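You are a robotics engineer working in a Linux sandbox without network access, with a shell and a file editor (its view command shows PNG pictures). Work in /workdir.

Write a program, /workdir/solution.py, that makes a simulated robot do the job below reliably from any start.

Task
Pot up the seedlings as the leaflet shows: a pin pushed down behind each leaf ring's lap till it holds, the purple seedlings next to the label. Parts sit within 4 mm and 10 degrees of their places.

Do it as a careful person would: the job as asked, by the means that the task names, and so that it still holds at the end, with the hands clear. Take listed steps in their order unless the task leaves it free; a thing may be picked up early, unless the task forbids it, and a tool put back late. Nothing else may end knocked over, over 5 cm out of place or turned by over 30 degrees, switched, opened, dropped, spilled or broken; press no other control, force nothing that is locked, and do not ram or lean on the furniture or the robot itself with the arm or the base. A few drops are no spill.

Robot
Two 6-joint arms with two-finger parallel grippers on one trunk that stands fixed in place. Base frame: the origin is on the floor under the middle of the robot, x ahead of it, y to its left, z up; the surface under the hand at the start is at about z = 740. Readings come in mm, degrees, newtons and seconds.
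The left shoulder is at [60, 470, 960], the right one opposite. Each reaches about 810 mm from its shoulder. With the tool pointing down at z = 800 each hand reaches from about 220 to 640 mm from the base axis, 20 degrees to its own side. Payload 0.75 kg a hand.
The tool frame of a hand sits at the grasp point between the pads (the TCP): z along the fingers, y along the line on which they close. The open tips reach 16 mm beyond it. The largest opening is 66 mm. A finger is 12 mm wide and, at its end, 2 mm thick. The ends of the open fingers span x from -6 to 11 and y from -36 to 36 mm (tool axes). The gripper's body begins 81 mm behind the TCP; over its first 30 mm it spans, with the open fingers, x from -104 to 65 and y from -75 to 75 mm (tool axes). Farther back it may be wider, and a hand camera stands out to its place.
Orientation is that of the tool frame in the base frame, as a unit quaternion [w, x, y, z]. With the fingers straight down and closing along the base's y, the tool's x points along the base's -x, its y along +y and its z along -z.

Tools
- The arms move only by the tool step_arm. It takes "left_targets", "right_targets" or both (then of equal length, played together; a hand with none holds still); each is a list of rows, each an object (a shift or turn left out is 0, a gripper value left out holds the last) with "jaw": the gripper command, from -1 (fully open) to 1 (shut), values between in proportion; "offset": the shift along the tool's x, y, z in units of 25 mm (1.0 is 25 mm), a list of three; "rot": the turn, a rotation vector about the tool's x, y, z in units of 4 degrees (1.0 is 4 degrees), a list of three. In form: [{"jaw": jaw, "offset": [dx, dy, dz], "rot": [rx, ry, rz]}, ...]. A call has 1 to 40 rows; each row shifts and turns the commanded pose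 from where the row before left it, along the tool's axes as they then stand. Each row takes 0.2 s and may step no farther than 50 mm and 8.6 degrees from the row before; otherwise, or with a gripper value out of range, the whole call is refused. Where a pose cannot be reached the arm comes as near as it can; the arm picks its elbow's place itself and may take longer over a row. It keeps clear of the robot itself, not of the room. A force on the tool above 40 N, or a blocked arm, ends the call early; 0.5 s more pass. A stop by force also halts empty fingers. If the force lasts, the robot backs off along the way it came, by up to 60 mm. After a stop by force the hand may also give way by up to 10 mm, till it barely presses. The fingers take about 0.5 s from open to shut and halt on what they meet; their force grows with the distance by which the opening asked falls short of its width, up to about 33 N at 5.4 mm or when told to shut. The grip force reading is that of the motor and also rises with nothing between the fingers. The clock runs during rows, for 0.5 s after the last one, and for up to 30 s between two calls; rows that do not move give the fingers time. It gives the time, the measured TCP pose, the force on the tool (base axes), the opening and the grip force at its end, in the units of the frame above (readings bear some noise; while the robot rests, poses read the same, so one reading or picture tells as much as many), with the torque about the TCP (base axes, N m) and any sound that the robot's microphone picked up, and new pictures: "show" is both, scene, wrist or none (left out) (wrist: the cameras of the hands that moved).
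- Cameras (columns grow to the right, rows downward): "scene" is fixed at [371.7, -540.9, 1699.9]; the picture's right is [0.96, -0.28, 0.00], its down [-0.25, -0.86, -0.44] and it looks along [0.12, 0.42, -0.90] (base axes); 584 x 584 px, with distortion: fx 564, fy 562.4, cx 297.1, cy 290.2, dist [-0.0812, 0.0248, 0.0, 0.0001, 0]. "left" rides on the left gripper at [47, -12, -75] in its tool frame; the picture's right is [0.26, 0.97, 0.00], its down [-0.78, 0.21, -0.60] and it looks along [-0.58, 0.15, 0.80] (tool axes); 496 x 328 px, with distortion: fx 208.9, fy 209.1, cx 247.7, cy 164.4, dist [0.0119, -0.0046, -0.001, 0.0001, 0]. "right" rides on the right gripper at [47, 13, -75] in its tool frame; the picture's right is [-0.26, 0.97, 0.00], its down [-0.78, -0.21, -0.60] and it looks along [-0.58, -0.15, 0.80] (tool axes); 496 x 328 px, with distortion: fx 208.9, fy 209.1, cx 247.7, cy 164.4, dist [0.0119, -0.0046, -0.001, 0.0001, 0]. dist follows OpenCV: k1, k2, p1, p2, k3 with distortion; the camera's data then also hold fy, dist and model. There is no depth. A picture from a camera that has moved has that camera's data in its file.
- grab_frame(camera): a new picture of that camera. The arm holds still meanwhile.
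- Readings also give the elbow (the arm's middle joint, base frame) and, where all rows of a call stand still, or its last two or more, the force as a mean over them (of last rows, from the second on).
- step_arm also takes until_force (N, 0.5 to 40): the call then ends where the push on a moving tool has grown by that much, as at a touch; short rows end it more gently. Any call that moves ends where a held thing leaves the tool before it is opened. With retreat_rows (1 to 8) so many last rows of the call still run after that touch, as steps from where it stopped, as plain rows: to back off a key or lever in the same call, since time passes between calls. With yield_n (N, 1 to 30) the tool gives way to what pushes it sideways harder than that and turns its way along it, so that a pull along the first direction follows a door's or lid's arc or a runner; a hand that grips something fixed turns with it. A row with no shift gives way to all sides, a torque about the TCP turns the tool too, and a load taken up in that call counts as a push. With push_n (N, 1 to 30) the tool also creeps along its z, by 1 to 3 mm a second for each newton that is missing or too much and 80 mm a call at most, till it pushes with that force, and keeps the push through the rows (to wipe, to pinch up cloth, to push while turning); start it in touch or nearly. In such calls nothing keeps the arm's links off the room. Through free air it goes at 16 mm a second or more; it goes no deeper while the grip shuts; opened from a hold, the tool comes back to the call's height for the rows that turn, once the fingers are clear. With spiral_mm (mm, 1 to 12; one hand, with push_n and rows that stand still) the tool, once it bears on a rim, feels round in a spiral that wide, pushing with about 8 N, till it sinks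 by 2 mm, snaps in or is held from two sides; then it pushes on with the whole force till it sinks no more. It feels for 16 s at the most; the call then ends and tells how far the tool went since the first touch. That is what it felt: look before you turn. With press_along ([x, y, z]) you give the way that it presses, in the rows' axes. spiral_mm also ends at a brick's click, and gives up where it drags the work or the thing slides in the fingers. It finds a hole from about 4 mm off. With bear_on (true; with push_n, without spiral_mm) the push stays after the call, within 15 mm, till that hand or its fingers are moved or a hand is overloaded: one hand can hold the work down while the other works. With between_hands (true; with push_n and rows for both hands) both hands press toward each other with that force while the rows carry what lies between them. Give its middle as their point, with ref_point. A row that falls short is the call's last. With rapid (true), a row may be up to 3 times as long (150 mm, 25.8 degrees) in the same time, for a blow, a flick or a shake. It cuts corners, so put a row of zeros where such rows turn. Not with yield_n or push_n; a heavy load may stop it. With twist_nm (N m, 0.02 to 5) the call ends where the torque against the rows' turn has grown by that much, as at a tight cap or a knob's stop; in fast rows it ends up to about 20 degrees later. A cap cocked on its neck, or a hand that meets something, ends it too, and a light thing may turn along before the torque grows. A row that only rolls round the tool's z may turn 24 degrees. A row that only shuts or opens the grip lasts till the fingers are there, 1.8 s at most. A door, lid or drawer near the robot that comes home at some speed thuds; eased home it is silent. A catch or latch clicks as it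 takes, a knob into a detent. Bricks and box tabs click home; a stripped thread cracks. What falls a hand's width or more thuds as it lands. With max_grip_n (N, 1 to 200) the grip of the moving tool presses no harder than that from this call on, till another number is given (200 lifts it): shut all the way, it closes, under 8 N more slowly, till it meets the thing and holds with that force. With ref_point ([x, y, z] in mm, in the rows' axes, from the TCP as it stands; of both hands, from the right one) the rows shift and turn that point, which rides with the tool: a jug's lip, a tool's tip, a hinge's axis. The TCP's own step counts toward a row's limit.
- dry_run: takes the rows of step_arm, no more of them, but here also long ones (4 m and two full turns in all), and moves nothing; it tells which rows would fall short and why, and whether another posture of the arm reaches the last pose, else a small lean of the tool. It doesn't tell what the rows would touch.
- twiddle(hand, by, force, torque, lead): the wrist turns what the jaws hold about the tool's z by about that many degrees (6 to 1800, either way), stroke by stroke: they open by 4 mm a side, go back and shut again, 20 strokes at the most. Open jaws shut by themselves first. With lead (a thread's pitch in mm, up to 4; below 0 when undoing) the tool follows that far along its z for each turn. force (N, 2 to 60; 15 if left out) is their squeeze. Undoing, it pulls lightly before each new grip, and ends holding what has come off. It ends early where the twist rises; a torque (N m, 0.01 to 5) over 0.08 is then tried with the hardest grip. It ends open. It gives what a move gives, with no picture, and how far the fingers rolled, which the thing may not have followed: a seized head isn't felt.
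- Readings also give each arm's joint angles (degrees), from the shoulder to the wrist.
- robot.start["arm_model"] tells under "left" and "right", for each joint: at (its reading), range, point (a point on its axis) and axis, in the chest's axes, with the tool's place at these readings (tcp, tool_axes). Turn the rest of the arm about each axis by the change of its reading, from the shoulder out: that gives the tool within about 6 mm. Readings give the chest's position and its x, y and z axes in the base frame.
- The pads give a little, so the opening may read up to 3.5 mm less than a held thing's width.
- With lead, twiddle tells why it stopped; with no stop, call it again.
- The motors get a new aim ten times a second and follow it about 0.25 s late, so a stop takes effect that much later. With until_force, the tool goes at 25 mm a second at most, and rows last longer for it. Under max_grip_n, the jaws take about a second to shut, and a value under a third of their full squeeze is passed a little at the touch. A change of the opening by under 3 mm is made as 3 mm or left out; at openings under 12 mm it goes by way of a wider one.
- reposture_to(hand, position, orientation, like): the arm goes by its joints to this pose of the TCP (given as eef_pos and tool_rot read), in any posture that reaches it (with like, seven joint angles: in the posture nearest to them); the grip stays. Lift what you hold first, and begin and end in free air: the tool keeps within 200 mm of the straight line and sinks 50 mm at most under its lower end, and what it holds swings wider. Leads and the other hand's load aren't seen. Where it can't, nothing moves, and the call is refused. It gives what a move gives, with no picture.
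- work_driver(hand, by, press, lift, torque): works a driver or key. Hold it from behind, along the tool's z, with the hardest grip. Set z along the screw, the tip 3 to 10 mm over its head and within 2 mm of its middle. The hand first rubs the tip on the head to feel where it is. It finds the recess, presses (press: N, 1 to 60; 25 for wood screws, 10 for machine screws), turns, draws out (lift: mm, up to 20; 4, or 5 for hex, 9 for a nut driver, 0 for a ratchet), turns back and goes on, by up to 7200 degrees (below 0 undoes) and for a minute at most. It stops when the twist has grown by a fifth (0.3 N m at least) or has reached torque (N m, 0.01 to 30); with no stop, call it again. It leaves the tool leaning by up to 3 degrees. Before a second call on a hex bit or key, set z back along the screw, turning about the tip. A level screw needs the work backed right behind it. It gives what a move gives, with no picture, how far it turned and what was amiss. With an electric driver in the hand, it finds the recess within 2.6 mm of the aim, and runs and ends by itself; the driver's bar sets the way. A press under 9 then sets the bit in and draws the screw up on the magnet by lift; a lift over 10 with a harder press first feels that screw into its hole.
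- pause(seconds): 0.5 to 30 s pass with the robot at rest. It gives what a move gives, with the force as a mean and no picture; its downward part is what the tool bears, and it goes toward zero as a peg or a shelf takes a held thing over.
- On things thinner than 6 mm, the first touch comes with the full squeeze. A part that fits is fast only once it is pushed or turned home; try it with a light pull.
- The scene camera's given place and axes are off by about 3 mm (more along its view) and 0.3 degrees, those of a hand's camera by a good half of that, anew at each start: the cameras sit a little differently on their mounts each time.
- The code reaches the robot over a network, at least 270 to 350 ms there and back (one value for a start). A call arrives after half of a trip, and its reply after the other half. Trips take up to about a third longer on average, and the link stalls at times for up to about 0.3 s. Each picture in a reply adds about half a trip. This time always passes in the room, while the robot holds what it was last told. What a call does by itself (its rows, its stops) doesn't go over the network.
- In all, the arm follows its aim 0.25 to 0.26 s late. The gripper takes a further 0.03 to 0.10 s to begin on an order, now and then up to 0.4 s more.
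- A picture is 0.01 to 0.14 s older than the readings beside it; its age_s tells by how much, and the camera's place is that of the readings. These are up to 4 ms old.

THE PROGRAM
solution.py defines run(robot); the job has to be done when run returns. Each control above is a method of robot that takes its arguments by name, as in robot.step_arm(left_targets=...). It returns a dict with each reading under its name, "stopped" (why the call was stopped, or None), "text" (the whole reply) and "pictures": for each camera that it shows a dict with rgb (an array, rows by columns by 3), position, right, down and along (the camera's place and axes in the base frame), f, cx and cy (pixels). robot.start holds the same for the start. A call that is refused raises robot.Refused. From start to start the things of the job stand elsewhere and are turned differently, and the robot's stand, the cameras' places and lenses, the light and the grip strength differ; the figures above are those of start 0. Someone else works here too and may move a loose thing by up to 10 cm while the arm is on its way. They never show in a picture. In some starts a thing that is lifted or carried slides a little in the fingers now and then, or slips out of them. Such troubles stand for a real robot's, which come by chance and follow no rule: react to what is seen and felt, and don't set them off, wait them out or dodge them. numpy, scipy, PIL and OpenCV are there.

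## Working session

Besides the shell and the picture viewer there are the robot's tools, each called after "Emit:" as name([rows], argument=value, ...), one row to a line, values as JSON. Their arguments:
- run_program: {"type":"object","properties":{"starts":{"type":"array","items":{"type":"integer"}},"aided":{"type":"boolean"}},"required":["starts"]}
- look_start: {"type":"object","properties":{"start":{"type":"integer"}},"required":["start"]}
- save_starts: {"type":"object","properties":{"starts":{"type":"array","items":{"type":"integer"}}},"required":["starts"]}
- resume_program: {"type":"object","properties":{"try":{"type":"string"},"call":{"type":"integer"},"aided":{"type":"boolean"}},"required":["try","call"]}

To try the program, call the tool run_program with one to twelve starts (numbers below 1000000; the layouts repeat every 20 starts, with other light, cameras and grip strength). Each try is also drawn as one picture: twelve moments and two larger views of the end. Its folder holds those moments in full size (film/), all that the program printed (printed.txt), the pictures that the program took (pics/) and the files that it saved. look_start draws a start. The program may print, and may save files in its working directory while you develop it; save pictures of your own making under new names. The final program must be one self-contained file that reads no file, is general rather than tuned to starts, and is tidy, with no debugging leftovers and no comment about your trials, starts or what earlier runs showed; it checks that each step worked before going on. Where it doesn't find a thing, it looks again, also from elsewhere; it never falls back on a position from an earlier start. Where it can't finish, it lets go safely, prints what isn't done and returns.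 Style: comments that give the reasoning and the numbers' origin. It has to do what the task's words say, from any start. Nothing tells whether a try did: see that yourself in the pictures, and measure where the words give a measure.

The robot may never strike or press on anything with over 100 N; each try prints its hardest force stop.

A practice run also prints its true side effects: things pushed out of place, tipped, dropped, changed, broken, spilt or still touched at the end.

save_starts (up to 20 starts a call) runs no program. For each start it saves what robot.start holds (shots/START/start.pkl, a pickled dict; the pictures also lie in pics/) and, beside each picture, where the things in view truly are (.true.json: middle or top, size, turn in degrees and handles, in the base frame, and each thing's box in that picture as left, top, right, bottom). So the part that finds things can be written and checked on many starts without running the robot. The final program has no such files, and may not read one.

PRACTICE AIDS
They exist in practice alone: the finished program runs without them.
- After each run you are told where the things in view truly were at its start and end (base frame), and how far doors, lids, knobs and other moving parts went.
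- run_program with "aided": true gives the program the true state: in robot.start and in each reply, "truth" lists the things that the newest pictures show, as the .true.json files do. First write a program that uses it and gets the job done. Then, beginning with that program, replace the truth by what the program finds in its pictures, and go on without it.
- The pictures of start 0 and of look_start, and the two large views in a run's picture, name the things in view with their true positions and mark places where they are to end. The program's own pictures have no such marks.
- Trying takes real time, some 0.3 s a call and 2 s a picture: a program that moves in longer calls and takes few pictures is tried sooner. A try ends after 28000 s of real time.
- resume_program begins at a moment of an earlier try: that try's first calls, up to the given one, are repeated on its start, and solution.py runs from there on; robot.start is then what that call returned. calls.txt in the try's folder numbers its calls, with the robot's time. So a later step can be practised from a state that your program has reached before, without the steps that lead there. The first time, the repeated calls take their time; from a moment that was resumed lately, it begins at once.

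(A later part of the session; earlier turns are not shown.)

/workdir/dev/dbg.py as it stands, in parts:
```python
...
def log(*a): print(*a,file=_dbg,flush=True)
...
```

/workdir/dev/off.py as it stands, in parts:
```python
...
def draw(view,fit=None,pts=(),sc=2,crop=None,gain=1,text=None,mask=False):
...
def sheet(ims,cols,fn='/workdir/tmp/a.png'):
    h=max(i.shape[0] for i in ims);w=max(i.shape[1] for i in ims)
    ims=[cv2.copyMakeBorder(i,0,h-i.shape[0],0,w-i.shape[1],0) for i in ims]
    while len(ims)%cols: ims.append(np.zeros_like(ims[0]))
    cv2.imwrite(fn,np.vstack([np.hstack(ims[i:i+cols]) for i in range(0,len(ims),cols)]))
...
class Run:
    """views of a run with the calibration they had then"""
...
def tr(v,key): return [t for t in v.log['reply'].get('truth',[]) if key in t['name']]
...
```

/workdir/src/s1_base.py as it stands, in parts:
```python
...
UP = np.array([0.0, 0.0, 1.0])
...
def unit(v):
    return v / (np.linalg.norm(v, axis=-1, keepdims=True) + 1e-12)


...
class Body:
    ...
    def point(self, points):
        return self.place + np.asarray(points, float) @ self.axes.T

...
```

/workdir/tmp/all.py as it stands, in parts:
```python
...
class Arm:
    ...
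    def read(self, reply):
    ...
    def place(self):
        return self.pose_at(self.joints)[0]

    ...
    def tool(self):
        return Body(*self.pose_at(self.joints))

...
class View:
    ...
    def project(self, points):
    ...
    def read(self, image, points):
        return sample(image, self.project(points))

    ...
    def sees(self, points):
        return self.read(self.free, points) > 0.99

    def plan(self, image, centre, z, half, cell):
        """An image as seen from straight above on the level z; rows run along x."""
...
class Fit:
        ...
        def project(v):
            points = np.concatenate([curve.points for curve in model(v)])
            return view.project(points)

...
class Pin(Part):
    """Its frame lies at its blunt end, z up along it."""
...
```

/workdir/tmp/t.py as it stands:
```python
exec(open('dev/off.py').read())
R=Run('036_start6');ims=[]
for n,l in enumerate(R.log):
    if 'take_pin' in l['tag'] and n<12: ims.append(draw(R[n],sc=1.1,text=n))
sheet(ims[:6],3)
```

```bash
cd /workdir && cat src/s9_steps.py; cat dev/e20.py dev/dbg.py dev/mk.sh dev/last.sh dev/t.sh dev/off.py
```

```text
    # -- finding, taking and carrying parts --

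    def note(self, parts):
        """Remember parts that a picture shows outside their seats."""
        for part in parts:
            if all(apart(part.place, self.on_tray(other).place) > 25 for other in self.seated.values() if other.is_like(part)):
                self.forget(part.place)
                self.loose.append(part)

    def forget(self, place):
        self.loose = [part for part in self.loose if apart(part.place, place) > 20]

    def search(self, view, wanted, centre, half):
        """Note the parts of one kind round a place, on the boards or on the mat."""
        found = wanted.search(view, centre, half)
        self.note(part.put(at(part.place, TABLE + part.HEIGHT), part.axes) if self.mat.room(part.place[None])[0] > 0
                  and not self.over_tray(part.place) else part for part in found)

    def find(self, arm, wanted):
        """A loose part like the wanted one. The table is looked over from its board or from where one was lost."""
        board = self.mat.middle + [-30, 310 * np.sign(arm.shoulder[1]), 0]  # a board lies on each side of the mat
        first = board if arm.lost_at is None else arm.lost_at
        spots = [first] + [board + [x, y, 0] for x in (-60, 60) for y in np.arange(-400, 401, 100)]
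        for spot in sorted(spots, key=lambda spot: min(apart(spot, board), apart(spot, first))):
            parts = [part for part in self.loose if part.is_like(wanted)]
            if parts and spot is not arm.lost_at:
                return min(parts, key=lambda part: apart(part.place, first))
            spot = at(spot, BOARD + wanted.HEIGHT)
            if apart(spot, arm.shoulder) < 720:
                self.search(look_at(arm, spot, 0, 5, 935), wanted, spot, 170)
        raise Trouble(f"no {wanted.NAME} is seen")

    def see_board(self, arm):
        """Find the pins' board. The hand faces the mat, so that the row of pins runs across the picture."""
        for dx, dy in sorted(itertools.product((0, -70, 70), (0, -50, 50, 100)), key=np.linalg.norm):
            spot = self.mat.middle + [dx - 30, dy + 215, 0]
            fit = search_board(look_at(arm, spot, -85 - arm.facing(spot), 10, 960), spot)
            if fit:
                return fit.values
        raise Trouble("the pins' board is not seen")

    def take_pin(self, arm, goal):
        """Pins are too thin to be told from afar, so the hand goes from holder to holder."""
        for _ in HOLDERS:
            if self.board_pose is None:
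                self.board_pose = self.see_board(arm)
            holder, self.holder = HOLDERS[self.holder], (self.holder + 1) % len(HOLDERS)
            try:
                return self.take(arm, Pin(at(placed(holder, self.board_pose), self.board + Pin.HEIGHT), np.eye(3)), goal)
            except Trouble:
                self.board_pose = None  # perhaps the board has been moved
        raise Trouble("no pin is found")

    def take(self, arm, part, *goals):
        """Grip a part so that the arm can take it to the goals."""
        arm.opening, arm.lost_at = part.OPENING, part.place
        for _ in range(5):
            part = part.upright(arm.facing(part.place) - 185 - part.yaw if isinstance(part, Pin) else 0)
            held = plan_grip(arm, part, *goals)
            view = arm.travel(*part.raised(part.LOOK).hand_pose(held), CLEAR, look=True)
            seen = part.locate(view)
            if not seen:
                self.forget(arm.lost_at)
                if not isinstance(part, Pin):
                    self.search(view, part, part.place, 130)
                raise Trouble(f"the {part.NAME} is no longer where it was")
            shift, twist, _ = seen.off(part)
            part = seen.upright(0 if seen.sure else 60)  # a lap that isn't seen may be behind a finger
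            if seen.sure and shift < 5 and twist < 8:
                break
        else:
            raise Trouble(f"the {part.NAME} is not seen clearly")
        place, axes = part.hand_pose(held)
        arm.move(place + (part.LOOK - 20) * UP, axes)
        arm.bring(held.place, part.place, axes, 1.2)
        arm.jaws(*part.GRIP, rows=7)
        if arm.width < SHUT:
            self.let_go(arm, part)
            raise Trouble(f"the fingers have missed the {part.NAME}")
        arm.held, arm.source = part.within(arm.tool), part
        self.forget(arm.lost_at)

    def carry(self, arm, goal, height):
        """Take the held part to a pose, and see how it now lies in the hand. Returns the picture."""
        if arm.slack(*goal.hand_pose(arm.held)) < -5:
            self.put_back(arm)
            raise Trouble(f"the {goal.NAME} can't be taken to its place as it is held")
        view = arm.travel(*goal.hand_pose(arm.held), height, look=True)
        for shift in 0, 25:  # against another background it may show better
            view = arm.move(arm.place + shift * UP, look=True) if shift else view
            part = arm.width > SHUT and arm.held.carried(view.tool).locate(view, gripped=True)
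            if part:
                arm.held, arm.lost_at = part.within(view.tool), None
                break
        else:
            # The opening tells whether a part is still there, but for a ring, which is not gripped tight.
            if arm.width < SHUT or isinstance(goal, Ring):
                arm.held = None
                raise Trouble(f"the {goal.NAME} is no longer in the hand")
        arm.held.carried(view.tool).hide(view)
        return view

    def hover(self, arm, seat):
        """Carry the held part close above its seat, until both it and the tray are seen to stay put."""
        (high, low), height = arm.held.HOVERS, arm.held.CARRY
        above, from_afar = high, np.inf
        for _ in range(8):
            moved = self.track_tray(self.carry(arm, self.on_tray(seat).raised(above), height))
            if moved is None and from_afar > 3:  # too little of it shows from here
                from_afar, moved = self.see_tray(arm), np.inf
            if above == low and (moved or 0) < 3:
                return self.on_tray(seat)
            above, height = (high, arm.held.CARRY) if (moved or 0) > 10 else (low, 0)
        raise Trouble("the tray does not stay put")

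    def lower(self, arm, goal, entry, end, within=0.7):
        """Line the held part's foot up over its goal at one height, and lower it to another."""
        foot, axes = arm.held.foot, goal.hand_pose(arm.held)[1]
        arm.bring(foot, at(goal.foot, entry), axes, within, step=4.0)
        arm.move(arm.place - (arm.point(foot)[2] - end) * UP, step=3.0, free=False)

    def let_go(self, arm, part):
        """Open the hand and lift it clear. Returns the picture from above."""
        arm.held = None
        arm.jaws(part.OPENING, rows=3)
        view = arm.move(arm.place + (part.LOOK + 5) * UP, look=True)
        arm.opening = OPEN
        return view

    def put_back(self, arm):
        """Set the held part down where it came from."""
        part = arm.source
        arm.travel(*part.raised(30).hand_pose(arm.held), part.CARRY)
        self.lower(arm, part, part.foot[2] + 26, part.foot[2] + 1)
        self.let_go(arm, part)
        self.note([part])

    def check(self, arm, seat, socket, view=None):
        """Record a part that is seen to sit within the task's 4 mm and 10 degrees, less what the fit may err."""
        part = None
        self.seated.pop((seat.NAME, socket), None)
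        for twist in 0, -30, 30:
            if twist or not view:
                view = look_at(arm, self.on_tray(seat).place, twist, 5, seat.place[2] + 90)
                self.track_tray(view, seat)
            goal = self.on_tray(seat)
            part = goal.locate(view) or part
            shift, twist, tilt = part.off(goal) if part else (np.inf, 0, 0)
            if shift < 3.2 and twist < 7 and tilt < 6 and part.sure:
                self.seated[seat.NAME, socket] = self.in_tray(part)
                return
        arm.lost_at = goal.place
        if not part:  # it may lie across its seat, so no other part can go there
            raise Stuck(f"the {seat.NAME} is not seen in its place")
        self.note([part])
        raise Trouble(f"the {seat.NAME} sits {shift:.1f} mm and {max(twist, tilt):.0f} degrees off")

    # -- steps 2 to 6. Each may be begun anew, also with its part in the hand. --

    def seat_ring(self, socket):
        arm, seat = self.left, ring_seat(socket)
        if not arm.held:
            self.take(arm, self.find(arm, seat), self.on_tray(seat))
            if self.mat.room(arm.source.place[None])[0] == 0:
                # The arm's readings are a little off that far from the tray, and a pin's height can't be seen.
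                self.board += (arm.source.foot[2] - self.board) / 2
        goal = self.hover(arm, seat)
        foot = arm.held.foot
        arm.bring(foot, at(goal.place, COLLAR + 3), goal.hand_pose(arm.held)[1], step=4.0)
        arm.trim(foot, at(goal.place, COLLAR - 4), 1.2)
        self.check(arm, seat, socket, self.let_go(arm, seat))

    def see_ring(self, view, ring):
        """The ring under the pin."""
        view.arm.held.carried(view.tool).hide(view)
        return ring.fit(view, (3, 3, 2, 1, 1), lap_known=True)

    def seat_pin(self, socket):
        arm, (high, low) = self.left, Pin.HOVERS
        seat = Pin(Ring.POCKET + (Pin.HEIGHT - Pin.DEPTH) * UP, np.eye(3))  # in the ring's frame
        ring = self.on_tray(self.seated["ring", socket])
        if not arm.held:
            self.take_pin(arm, seat.carried(ring))
        ring = self.see_ring(self.carry(arm, seat.carried(ring).upright().raised(high), Pin.CARRY), ring)
        if not ring or not ring.sure:
            self.see_tray(arm)
            self.check(arm, ring_seat(socket), socket)
            raise Trouble("the ring's lap is not seen")
        # Over the lap the pin's point can't be told from it, so only the ring is measured again.
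        pin, tip = seat.carried(ring).upright(), arm.held.foot
        ring = self.see_ring(arm.move(*pin.raised(low).hand_pose(arm.held), step=8, look=True), ring) or ring
        # Pushed onto the leaf's edge, the pin would throw the ring over. So it is first eased in and looked at.
        if not arm.press(tip, ring.point(Ring.POCKET) - 4 * UP, 3, careful=True):
            raise Trouble("the pin has met the leaf's edge")
        ring = self.see_ring(arm.look(), ring)
        if not ring or ring.tilt > 8 or apart(ring.point(Ring.POCKET), arm.point(tip)) > 2.5:
            raise Trouble("the pin has missed the gap behind the lap")
        # The loose ring turns with the pin, which is therefore pushed down where the lap ought to be.
        home = ring.upright(self.tray[2] - ring.yaw).point(Ring.POCKET) - (Pin.DEPTH + 4.5) * UP
        arm.press(tip, home, 26)
        if not arm.snapped:
            raise Trouble("the pin does not snap in")
        arm.trim(tip, home, 0.8, np.inf, 2)
        self.seated["pin", socket] = seat.carried(ring_seat(socket))
        self.check(arm, ring_seat(socket), socket, self.let_go(arm, seat))

    def relay_place(self, seedling, seat):
        """A free place on the mat where the right hand can leave a seedling for the left one, both most upright."""
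        spots = self.mat.places(25)
        spots = spots[~self.over_tray(spots, 45)]
        for other in self.loose:
            if other is not seedling:
                spots = spots[np.linalg.norm((spots - other.place)[:, :2], axis=1) > 75]
        far = np.maximum(*(np.linalg.norm((spots - arm.shoulder)[:, :2], axis=1) for arm in (self.left, self.right)))
        for lean, yaw in itertools.product(range(0, 31, 4), range(0, 360, 20) if len(spots) else ()):
            place = seedling.put(at(spots[far.argmin()], TABLE + seedling.HEIGHT), about_z(self.tray[2] + yaw))
            if any(holds(self.left, (place, self.on_tray(seat)), lean)) and any(holds(self.right, (place, seedling), lean)):
                return place
        raise Trouble("there is no room on the mat to pass the seedling on")

    def relay(self, seat):
        """The seedlings are out of the left arm's reach, and the rings out of the right one's."""
        arm = self.right
        park(self.left)
        seedling = arm.source if arm.held else self.find(arm, seat)
        place = self.relay_place(seedling.upright(), seat)
        if not arm.held:
            self.take(arm, seedling, place)
        self.carry(arm, place.raised(30), Seedling.CARRY)
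        self.lower(arm, place, TABLE + 6, TABLE, 2.0)
        seedling = place.locate(self.let_go(arm, place))
        park(arm)
        if not seedling:
            arm.lost_at = place.place
            raise Trouble("the seedling is not seen where it was set down")
        self.note([seedling])
        return seedling

    def seat_seedling(self, socket):
        arm, seat = self.left, seedling_seat(socket)
        if not arm.held:
            near = [part for part in self.loose if part.is_like(seat) and apart(part.place, arm.shoulder) < 600]
            self.take(arm, near[0] if near else self.relay(seat), self.on_tray(seat))
        goal = self.hover(arm, seat)
        # The fingers stay above the ring, and the plug drops the last few millimetres.
        self.lower(arm, goal, SEAT + Ring.HEIGHT + 3, SEAT + 7)
        self.check(arm, seat, socket, self.let_go(arm, seat))

    def seat_label(self, socket):
        arm = self.right
        seat = self.in_tray(self.on_tray(Label(SLOT + 62 * UP, np.eye(3))).seen_from(arm.shoulder))
        if not arm.held:
            park(self.left)
            self.see_tray(arm)
            self.take(arm, self.find(arm, seat).seen_from(arm.shoulder), self.on_tray(seat))
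        goal = self.hover(arm, seat)
        self.lower(arm, goal, SLOT[2] + 3, SLOT[2] - 5)
        arm.press(arm.held.foot, goal.foot - 10 * UP, 8)
        self.check(arm, seat, socket, self.let_go(arm, seat))

    def prepare(self):
        for arm in self.left, self.right:
            arm.reposture(arm.shoulder + [250, 0, 10], DOWN)
        views = self.get_bearings(self.right)
        park(self.right)
        self.mat = Mat(self.get_bearings(self.left) + views, self.tray)
        self.fetch_tray()

    def undone(self):
        """What is still to do, in the leaflet's order."""
        return [(name, socket) for name, count in (("ring", 6), ("pin", 6), ("seedling", 6), ("label", 1))
                for socket in range(count) if (name, socket) not in self.seated]

    def work(self):
        failures = collections.Counter()
        while self.undone():
            name, socket = self.undone()[0]
            try:
                for arm in self.left, self.right:
                    if arm.held and arm.held.NAME != name:
                        self.put_back(arm)
                getattr(self, "seat_" + name)(socket)
            except Trouble as trouble:
                print(f"{name} {socket + 1}: {trouble}")
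                failures[name, socket] += 1
                if failures[name, socket] > 5 or isinstance(trouble, Stuck):
                    raise
UNTIL=None
KEY={'ring':'ring','pin':'pin','seedling':'seedl','label':'label'}
def _sh(self,a,r):
    arm=a[0];r=arm.source;return (arm.held.NAME,'at',B(r),'true',tru(arm,KEY[r.NAME],r.place),'lean %.0f'%tilt_of(-arm.axes[:,2]),'w',arm.width)
trace(Job,'take',_sh)
trace(Job,'carry',lambda s,a,r:(a[0].held.place.round(1),turn_of(a[0].held.axes.T@a[0].axes.T@a[1].axes).round(1),'sh %.2f'%a[0].held.match.share if hasattr(a[0].held,'match') else '','w',a[0].width))
trace(Job,'track_tray',lambda s,a,r:(None if r is None else round(r,1),s.tray.round(1)))
trace(Job,'check',lambda s,a,r:(a[1].NAME,a[2],B(s.seated[a[1].NAME,a[2]]),'true',tru(a[0],KEY[a[1].NAME],s.on_tray(a[1]).place),'tray',[(t['centre'],t['yaw']) for t in things(a[0].reply,'tray')]))
trace(Job,'relay_place',lambda s,a,r:B(r))
trace(Job,'find',lambda s,a,r:(r.NAME,r.colour,B(r),len(s.loose)))
trace(Arm,'press',lambda s,a,r:(r,s.snapped,(s.point(a[0])-a[1]).round(1)))
trace(Job,'see_board')
trace(Job,'see_ring',lambda s,a,r:r and (B(r),r.sure,'tip in ring',r.local(a[0].arm.point(a[0].arm.held.foot)).round(1)))
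_be=Arm.bear
def _bear(self,in_tool,target,load):
    _be(self,in_tool,target,load);log('  bear z %.1f load %.1f'%(self.point(in_tool)[2],load),(self.point(in_tool)-target).round(1),'lag %.1f'%((self.command-self.joints-self.lead(self.joints,1))[1]/self.give(in_tool)[1]),'F',self.force[2],'w',self.width)
Arm.bear=_bear
logtrims()
for _n in KEY:
    def _mk(name,f):
        def wrapper(self,k):
            log('##',name,k,'t=%.0f'%max(self.left.reply['time'],self.right.reply['time']))
            try: f(self,k)
            except Trouble as e: log('FAILED',name,k,e);raise
            if not any(n==name for n,_ in self.undone()):
                checkpoint(self,name,self.left.robot)
                if name==UNTIL: raise Done()
        return wrapper
    setattr(Job,'seat_'+_n,_mk(_n,getattr(Job,'seat_'+_n)))
class Done(Exception): pass
def run(robot):
    fresh=robot.start['time']<1
    j=Job(robot) if fresh else restore(robot)
    try:
        if fresh: j.prepare();checkpoint(j,'tray',robot)
        j.work()
        park(j.right);j.see_tray(j.left);park(j.left)
    except Done: pass
    except Trouble as e: log('TROUBLE',e)
    finally: dump(robot)
np.set_printoptions(precision=2,suppress=True,linewidth=200)
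_dbg=open('dbg.txt','w')
def log(*a): print(*a,file=_dbg,flush=True)
def things(r,key): return [t for t in r['truth'] if key in t['name']]
def say(a,tag=''):
    log(tag,'t=%.1f'%a.reply['time'],a.side[0],a.place,'F',a.force,'w',a.width,'g',a.reply[a.side+'_grip_force'],'cmd-q',a.command-a.joints,a.reply['stopped'])
import pickle
LOG=[]
_vi=View.__init__
def _view_init(self,arm):
    _vi(self,arm);self.n=len(LOG)
    import inspect
    tag='/'.join(f.function for f in inspect.stack()[2:8] if f.function not in('send','follow','travel','move','look','run','<listcomp>','<module>','wrapper'))
    LOG.append(dict(side=arm.side,tag=tag,reply=arm.reply,error=arm.error.copy(),mount=arm.mount.copy()));log('  view',self.n,tag,'t=%.0f'%arm.reply['time'])
View.__init__=_view_init
def trace(cls,name,show=lambda self,a,r:r):
    f=getattr(cls,name)
    def wrapper(self,*a,**k):
        try: r=f(self,*a,**k)
        except Trouble as e: log(name,'TROUBLE',e);raise
        log(name,show(self,a,r));return r
    setattr(cls,name,wrapper)
_rd=Arm.read
def _read(self,reply):
    _rd(self,reply)
    if reply.get('stopped'): log(' STOP',self.side,reply['stopped'][:90],self.place,self.width,reply[self.side+'_grip_force'])
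    for w in ('click','thud','crack','snap'):
        if w in reply.get('text',''):
            i=reply['text'].index(w);log(' SOUND',reply['text'][max(0,i-60):i+60].replace('\n',' '))
Arm.read=_read
def _pack(o):
    if isinstance(o,(Job,Arm,Mat,Body)): return ('OBJ',type(o).__name__,{k:_pack(v) for k,v in vars(o).items() if k not in('robot','match','reply','view')})
    if isinstance(o,dict): return {k:_pack(v) for k,v in o.items()}
    if isinstance(o,list): return [_pack(v) for v in o]
    return o
def _unpack(o):
    if isinstance(o,tuple) and len(o)==3 and isinstance(o[0],str) and o[0]=='OBJ':
        x=object.__new__(globals()[o[1]]);vars(x).update({k:_unpack(v) for k,v in o[2].items()});return x
    if isinstance(o,dict): return {k:_unpack(v) for k,v in o.items()}
    if isinstance(o,list): return [_unpack(v) for v in o]
    return o
def checkpoint(j,name,robot):
    t=max(j.left.reply['time'],j.right.reply['time'])
    pickle.dump((_pack(j),t,vars(robot).get('first',robot.start)),open(name+'.state','wb'));log('CHECKPOINT',name,'t=%.1f'%t)
def restore(robot):
    import glob
    best=None
    for f in sorted(glob.glob('/workdir/runs/*/*.state')):
        s=pickle.load(open(f,'rb'))
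        if np.abs(s[0][2]['left'][2]['joints']-Arm.__dict__['inverse'](_unpack(s[0][2]['left']),*_pose(robot.start,'left'))).max()<0.6 and abs(s[1]-robot.start['time'])<8 and (best is None or abs(s[1]-robot.start['time'])<=abs(best[1]-robot.start['time'])): best=s;log('state',f)
    j=_unpack(best[0]);robot.first=best[2]
    for k,v in vars(Job(type('R',(),{'start':best[2]}))).items(): vars(j).setdefault(k,v)
    for a in j.left,j.right:
        for k,v in vars(Arm(type('R',(),{'start':best[2]}),a.side)).items(): vars(a).setdefault(k,v)
        a.robot=robot;a.read(robot.start)
    return j
def _pose(reply,side):
    w,*v=unit(np.array(reply[side+'_tool_rot']));return np.array(reply[side+'_eef_pos']),turn(unit(np.array(v))*2*np.degrees(np.arctan2(np.linalg.norm(v),w)))
def dump(robot): pickle.dump(dict(start=vars(robot).get('first',robot.start),log=LOG),open('log.pkl','wb'))
def B(b): return None if b is None else (b.place.round(1),round(float(b.yaw),1),round(b.tilt,1))
def tru(arm,key,near):
    T=[t for t in arm.reply.get('truth',[]) if key in t['name']]
    if not T: return None
    t=min(T,key=lambda t:apart(t['centre'],near));return (t['centre'],t['yaw'],t['tilt']) if apart(t['centre'],near)<45 else None
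_fo=Arm.follow
_mv=open('moves.txt','w')
def _follow(self,path,*a,**k):
    q0=self.joints.copy();r=_fo(self,path,*a,**k)
    print('t=%.0f'%self.reply['time'],self.side[0],'want',path[-1]-q0,'short',path[-1]-self.joints,'mid',self.leads.mean(0),file=_mv,flush=True);return r
Arm.follow=_follow
def logtrims():
    _tr=Arm.trim
    def _trim(self,in_tool,target,*a,**k):
        m0=target-self.point(in_tool);t0=self.reply['time'];_tr(self,in_tool,target,*a,**k);log(' trim',m0,'->',target-self.point(in_tool),'%.1fs'%(self.reply['time']-t0))
    Arm.trim=_trim
#!/bin/sh
cd /workdir; cat src/s*.py > solution.py; [ -n "$1" ] && cat dev/dbg.py dev/$1.py >> solution.py; python3 -m py_compile solution.py && echo built
#!/bin/sh
# print dbg of the newest run call
cd /workdir; n=$(ls runs | tail -1 | cut -d_ -f1); for d in runs/${n}_*; do echo == $d; grep -v '^  view' $d/dbg.txt | grep -E "${1:-.}" | sed 's/array//g;s/np.float64//g' | cut -c1-${3:-220} | tail -${2:-40}; done
#!/bin/sh
cd /workdir; rm -f tmp/a.png; (echo "exec(open('dev/off.py').read())"; cat) > tmp/t.py; python3 tmp/t.py 2>&1 | tail -${1:-60}
"""offline helpers: load the source parts and saved views"""
import glob,pickle,json,sys,numpy as np,cv2
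open('/workdir/tmp/all.py','w').write(''.join(open(f).read() for f in sorted(glob.glob('/workdir/src/s*.py'))))
exec(compile(open('/workdir/tmp/all.py').read(),'/workdir/tmp/all.py','exec'))
class FakeRobot:
    def __init__(s,start): s.start=pickle.load(open(f'/workdir/shots/{start%20}/start.pkl','rb')) if isinstance(start,int) else start
def truth(start):
    out={}
    for c in('scene','left','right'):
        for t in json.load(open(f'/workdir/shots/{start%20}/pics/000_{c}.true.json'))['things']: out[(t['name'],tuple(t['centre']))]=t
    return list(out.values())
def pic(fn):
    c=json.load(open(fn+'.json'));c['rgb']=cv2.imread(fn+'.png')[...,::-1].copy();c['position']=np.array(c['position']);return c
def load(arm,fn,width=66): return View(arm,{'pictures':{arm.side:pic(fn)},arm.side+'_width':width})
def draw(view,fit=None,pts=(),sc=2,crop=None,gain=1,text=None,mask=False):
    im=np.clip(view.rgb[...,::-1]*gain,0,255).astype(np.uint8)
    if mask: im[view.free<.5,0]=160
    im=cv2.resize(im,None,fx=sc,fy=sc,interpolation=cv2.INTER_CUBIC)
    def dot(u,col):
        if np.abs(u).max()<3000: cv2.circle(im,(int(round(((u[0]+.5)*sc-.5)*16)),int(round(((u[1]+.5)*sc-.5)*16))),17,col,-1,cv2.LINE_AA,4)
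    for f in (fit if isinstance(fit,list) else [fit] if fit else []):
        for u,h,s in zip(view.project(np.concatenate([c.points for c in f.curves])),f.hit,f.seen):
            if s: dot(u,(255,255,0) if h else (0,0,255))
    for P in pts:
        for u in view.project(np.atleast_2d(P)): dot(u,(255,0,255))
    if crop: im=im[int(crop[1]*sc):int(crop[3]*sc),int(crop[0]*sc):int(crop[2]*sc)].copy()
    if text is not None: cv2.putText(im,str(text),(3,14),0,.5,(0,255,255))
    return im
def sheet(ims,cols,fn='/workdir/tmp/a.png'):
    h=max(i.shape[0] for i in ims);w=max(i.shape[1] for i in ims)
    ims=[cv2.copyMakeBorder(i,0,h-i.shape[0],0,w-i.shape[1],0) for i in ims]
    while len(ims)%cols: ims.append(np.zeros_like(ims[0]))
    cv2.imwrite(fn,np.vstack([np.hstack(ims[i:i+cols]) for i in range(0,len(ims),cols)]))
np.set_printoptions(precision=2,suppress=True,linewidth=170)
def view_of(arm,reply): arm.read(reply);return View(arm)
def views_of(run,side,tag=None):
    d=pickle.load(open(f'/workdir/runs/{run}/log.pkl','rb'));arm=Arm(FakeRobot(d['start']),side)
    L=[l for l in d['log'] if l['side']==side];V=[view_of(arm,l['reply']) for l in L]
    for v,l in zip(V,L): v.log=l
    calibrate_mount(arm,V)
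    return arm,[v for v in V if tag in(None,v.log['tag'])]

def calibrated(st,side):
    t=[t for t in truth(st) if 'tray' in t['name']][0];pose=np.array([*t['centre'][:2],t['yaw']])
    arm,V=views_of(f'010_start{st}',side);S=[(v,fit_tray(v,pose,True)) for v in V if v.log['tag']=='tray']
    p,_=calibrate(arm,[s for s in S if s[1]][:7]);arm.error[6:8]+=pose[:2]-p[:2];[v.correct() for v in V];return arm,V

class Run:
    """views of a run with the calibration they had then"""
    def __init__(s,name):
        d=pickle.load(open(glob.glob(f'/workdir/runs/{name}*/log.pkl')[0],'rb'));s.log=d['log'];s.start=d['start'];s.robot=FakeRobot(d['start'])
    def __getitem__(s,n):
        l=s.log[n];arm=Arm(s.robot,l['side']);arm.error=l['error'];arm.mount=l['mount'];v=view_of(arm,l['reply']);v.log=l;v.n=n;return v
    def tagged(s,tag): return [s[n] for n,l in enumerate(s.log) if tag in l['tag']]
def tr(v,key): return [t for t in v.log['reply'].get('truth',[]) if key in t['name']]
def bundle(views,model,shared,spread,poses,reaches=(5,3,2,2)):
    """shared shape values + 6 free values per view; model(view_index, pose, shared)"""
    x=np.array(shared,float);P=np.array(poses,float);ns=len(x);spread=np.array(spread,float);x0=x.copy();k=P.shape[1]
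    for reach in reaches:
        rows=[];b=[]
        for i,v in enumerate(views):
            pr=lambda y:v.project(np.concatenate([c.points for c in model(i,y[ns:],y[:ns])]));y=np.r_[x,P[i]]
            f,nn,seen,m=(np.concatenate(p) for p in zip(*(c.search(v,reach) for c in model(i,P[i],x))))
            h=pr(y);J=np.array([((pr(y+d)-h)*nn).sum(1)/.02 for d in np.eye(len(y))*.02]).T[m]
            A=np.zeros((len(J),ns+k*len(views)));A[:,:ns]=J[:,:ns];A[:,ns+k*i:ns+k*i+k]=J[:,ns:];rows.append(A);b.append(((f-h)*nn).sum(1)[m])
        A=np.vstack(rows);b=np.concatenate(b);ch=np.zeros(A.shape[1]);sc=max(.35,reach/4);pri=np.r_[spread,np.full(P.size,30.)]
        for _ in range(8):
            w=1/(1+((b-A@ch)/sc)**2)/(2*sc)**2;N=A.T@(A*w[:,None])+np.diag(pri**-2.);ch=np.linalg.solve(N,A.T@(w*b)+np.r_[(x0-x)/spread**2,np.zeros(P.size)])
        x=x+ch[:ns];P=P+ch[ns:].reshape(P.shape)
    return x,P,np.sqrt(np.diag(np.linalg.inv(N)))[:ns],np.median(np.abs(b-A@ch))
def multi(views,model,guess,spread,reaches=(6,4,2.5,2,2)):
    x=np.array(guess,float);spread=np.array(spread,float)
    for reach in reaches:
        A=[];b=[]
        for v in views:
            pr=lambda y:v.project(np.concatenate([c.points for c in model(v,y)]))
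            f,nn,seen,m=(np.concatenate(p) for p in zip(*(c.search(v,reach) for c in model(v,x))))
            h=pr(x);A.append(np.array([((pr(x+d)-h)*nn).sum(1)/.02 for d in np.eye(len(x))*.02]).T[m]);b.append(((f-h)*nn).sum(1)[m])
        A=np.vstack(A);b=np.concatenate(b);ch=np.zeros(len(x));sc=max(.4,reach/4)
        for _ in range(8):
            w=1/(1+((b-A@ch)/sc)**2)/(2*sc)**2;N=A.T@(A*w[:,None])+np.diag(spread**-2.);ch=np.linalg.solve(N,A.T@(w*b)+(guess-x)/spread**2)
        x=x+ch
    return x,np.sqrt(np.diag(np.linalg.inv(N))),np.median(np.abs(b-A@ch)),len(b)
```

```bash
cd /workdir && cat tmp/pinviews.py; dev/t.sh <<'E'
R=Run('036_start6')
for n,l in enumerate(R.log[:16]): print(n,l['tag'])
v=R[10]
print(tr(v,'pin'))
print(v.eye, v.tool.place)
E
grep -v '^  bear' runs/036_start6/dbg.txt | head -40 | cut -c1-200
```

```text
def pinviews():
    out=[]
    for name in ['034_start%d'%s for s in range(1,7)]+['031_start7','031_start0','033_start0']:
        R=Run(name)
        for n,l in enumerate(R.log):
            if 'take/seat_pin' in l['tag']:
                v=R[n];p=v.tool.point([4,0,42])
                if name[:3]!='034': v.arm.error=v.arm.error+np.r_[np.zeros(8),4];v.correct()
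                P=[t for t in tr(v,'pin') if apart(t['centre'],p)<12]
                if P: v.name=name[2:3]+name[-1]+' %d'%n;v.pin=P[0];v.p=p;out.append(v)
    return out
0 _follow/look_at/see_board
1 _follow/take/take_pin
2 _follow/take/take_pin
3 _follow/carry/seat_pin
4 _follow/look_at/see_tray/seat_pin
5 _follow/carry/seat_pin
6 _follow/seat_pin/attempt
7 seat_pin/attempt/_run_code
8 _follow/let_go/seat_pin/attempt
9 _follow/take/take_pin
10 _follow/take/take_pin
11 _follow/look_at/see_board
12 _follow/take/take_pin
13 _follow/carry/seat_pin
14 _follow/seat_pin/attempt
15 seat_pin/attempt/_run_code
[{'name': 'palm rib pin', 'centre': [477.0, 299.0, 768.0], 'size': [3.0, 3.0, 40.0], 'yaw': 180.0, 'tilt': 2, 'foot_top_z': [748.0, 788.0]}]
[437.29 313.4  909.86] [480.72 290.54 832.89]
state /workdir/runs/034_start6/ring.state
CHECKPOINT ring t=451.9
## pin 0 t=452
  view 0 _follow/look_at/see_board t=456
see_board [544.9  382.97  -1.37]
  view 1 _follow/take/take_pin t=462
  view 2 _follow/take/take_pin t=465
 trim [ 1.42 -0.98  1.22] -> [ 0.6  -0.43  1.06] 1.7s
take ('pin', 'at', (array([435.9, 295.6, 789.3]), 150.0, 0.0), 'true', ([433.0, 299.0, 768.0], 180.0, 2), 'lean 0', 'w', 1.0)
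  view 3 _follow/carry/seat_pin t=478
carry (array([3.7, 0.7, 6.2]), array([-0. ,  5.3,  0.4]), 'sh 1.00', 'w', 1.0)
  view 4 _follow/look_at/see_tray/seat_pin t=482
track_tray (1.0, array([ 478.8,  119.1, -178. ]))
  view 5 _follow/carry/seat_pin t=485
carry (array([3.7, 0.7, 6.2]), array([0.1, 0.1, 0.2]), 'sh 1.00', 'w', 1.0)
  view 6 _follow/seat_pin/attempt t=488
see_ring ((array([410. ,  89.4, 788.8]), -179.2, 0.4), False, 'tip in ring', array([  0.5, -20.4,   9.1]))
 trim [  0.4    0.61 -16.06] -> [  0.01   0.23 -16.76] 8.5s
 trim [ -1.81   1.47 -15.6 ] -> [ -0.59   0.52 -17.45] 11.8s
 trim [ -1.41   2.29 -16.14] -> [  0.31  -0.15 -16.1 ] 1.7s
 trim [ -1.52   0.85 -13.92] -> [  0.09   0.21 -13.7 ] 3.5s
 trim [-0.44 -0.06 -9.87] -> [-0.44 -0.06 -9.87] 0.0s
 trim [-0.95  0.31 -7.67] -> [-0.05 -0.15 -7.81] 6.9s
 trim [-0.27  1.3  -5.01] -> [ 0.23 -0.16 -5.35] 5.0s
 trim [-1.29  1.27 -3.39] -> [ 0.13  0.63 -4.15] 11.8s
 trim [-1.19  0.67 -1.4 ] -> [ 0.12 -0.59 -1.35] 11.6s
 trim [-1.2   0.95 -0.7 ] -> [-0.01 -0.11 -0.26] 6.6s
 trim [0.19 0.46 1.54] -> [0.19 0.46 1.54] 0.0s
  view 7 seat_pin/attempt/_run_code t=570
see_ring ((array([409.2,  89.3, 789.1]), -179.2, 0.4), np.False_, 'tip in ring', array([ -0.5, -20.6,  -9.2]))
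 SOUND  0.0, 0.0001], [0.0, 1.0, 0.0], [-0.0001, 0.0, 1.0]] heard: snap
press (True, array([ 0.6, -0. ,  5.1]))
  view 8 _follow/let_go/seat_pin/attempt t=583
check ('ring', 0, (array([ 69.1,  26.1, 788.6]), 0.0, 0.5), 'true', ([412.0, 96.0, 771.0], -179.0, 0))
## pin 1 t=583
  view 9 _follow/take/take_pin t=588
  view 10 _follow/take/take_pin t=591
take TROUBLE the pin is no longer where it was
  view 11 _follow/look_at/see_board t=596
see_board [545.43 382.53  -1.53]
```

```bash
cd /workdir && dev/t.sh <<'E'
R=Run('036_start6')
ims=[]
for n in (9,10,2):
    v=R[n];p=v.tool.point([4,0,42])
    image = cv2.GaussianBlur(v.rgb @ np.float32([0.65, 0.35, -0.8]), (0, 0), 0.5) / v.around
    pin=Pin(p,np.eye(3))
    tops = v.plan(image, pin.place, pin.place[2], 9, 0.5)[2].reshape(-1, 3)
    def streak(below,image=image):
        points = tops - below * UP
        side = 3.2 * unit(np.cross(UP, points - v.eye))
        return v.read(image, points) - np.maximum(v.read(image, points + side), v.read(image, points - side))
    S=np.array([streak(d) for d in np.linspace(1,15,6)]);A=np.maximum([streak(-3), streak(-6)], 0)
    score=S.mean(0)-A.mean(0);k=(score*v.sees(tops)).argmax()
    print(n,p,tops[k],score[k],S[:,k],A[:,k],score.max(),tops[score.argmax()],[t['centre'] for t in tr(v,'pin')])
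    u=v.project(p).astype(int);c=(u[0]-45,u[1]-45,u[0]+45,u[1]+45)
    ims.append(draw(v,None,[tops[k],p],5,c,mask=True))
    g=np.clip((image-np.median(image[c[1]:c[3],c[0]:c[2]]))*6+128,0,255).astype(np.uint8)[c[1]:c[3],c[0]:c[2]]
    ims.append(cv2.cvtColor(cv2.resize(g,None,fx=5,fy=5,interpolation=cv2.INTER_CUBIC),cv2.COLOR_GRAY2BGR))
sheet([ims[i] for i in (0,2,4,1,3,5)],3)
E
```

```text
9 [478.89 300.38 791.08] [478.89 294.38 791.08] 9.041823 [ 4.32  9.74 11.52 10.16  9.26  9.26] [0. 0.] 9.041823 [478.89 294.38 791.08] [[477.0, 299.0, 768.0], [521.0, 298.0, 768.0]]
10 [477.83 293.19 790.88] [477.83 294.19 790.88] 3.8108451 [2.26 3.46 3.81 3.79 4.62 5.13] [0.07 0.  ] 3.8108451 [477.83 294.19 790.88] [[477.0, 299.0, 768.0]]
2 [436.53 296.07 789.61] [435.53 295.57 789.61] 12.589948 [12.42 16.13 13.74 11.62 11.79 11.94] [0.7 0. ] 12.589948 [435.53 295.57 789.61] [[433.0, 299.0, 768.0], [653.0, 297.0, 768.0]]
```

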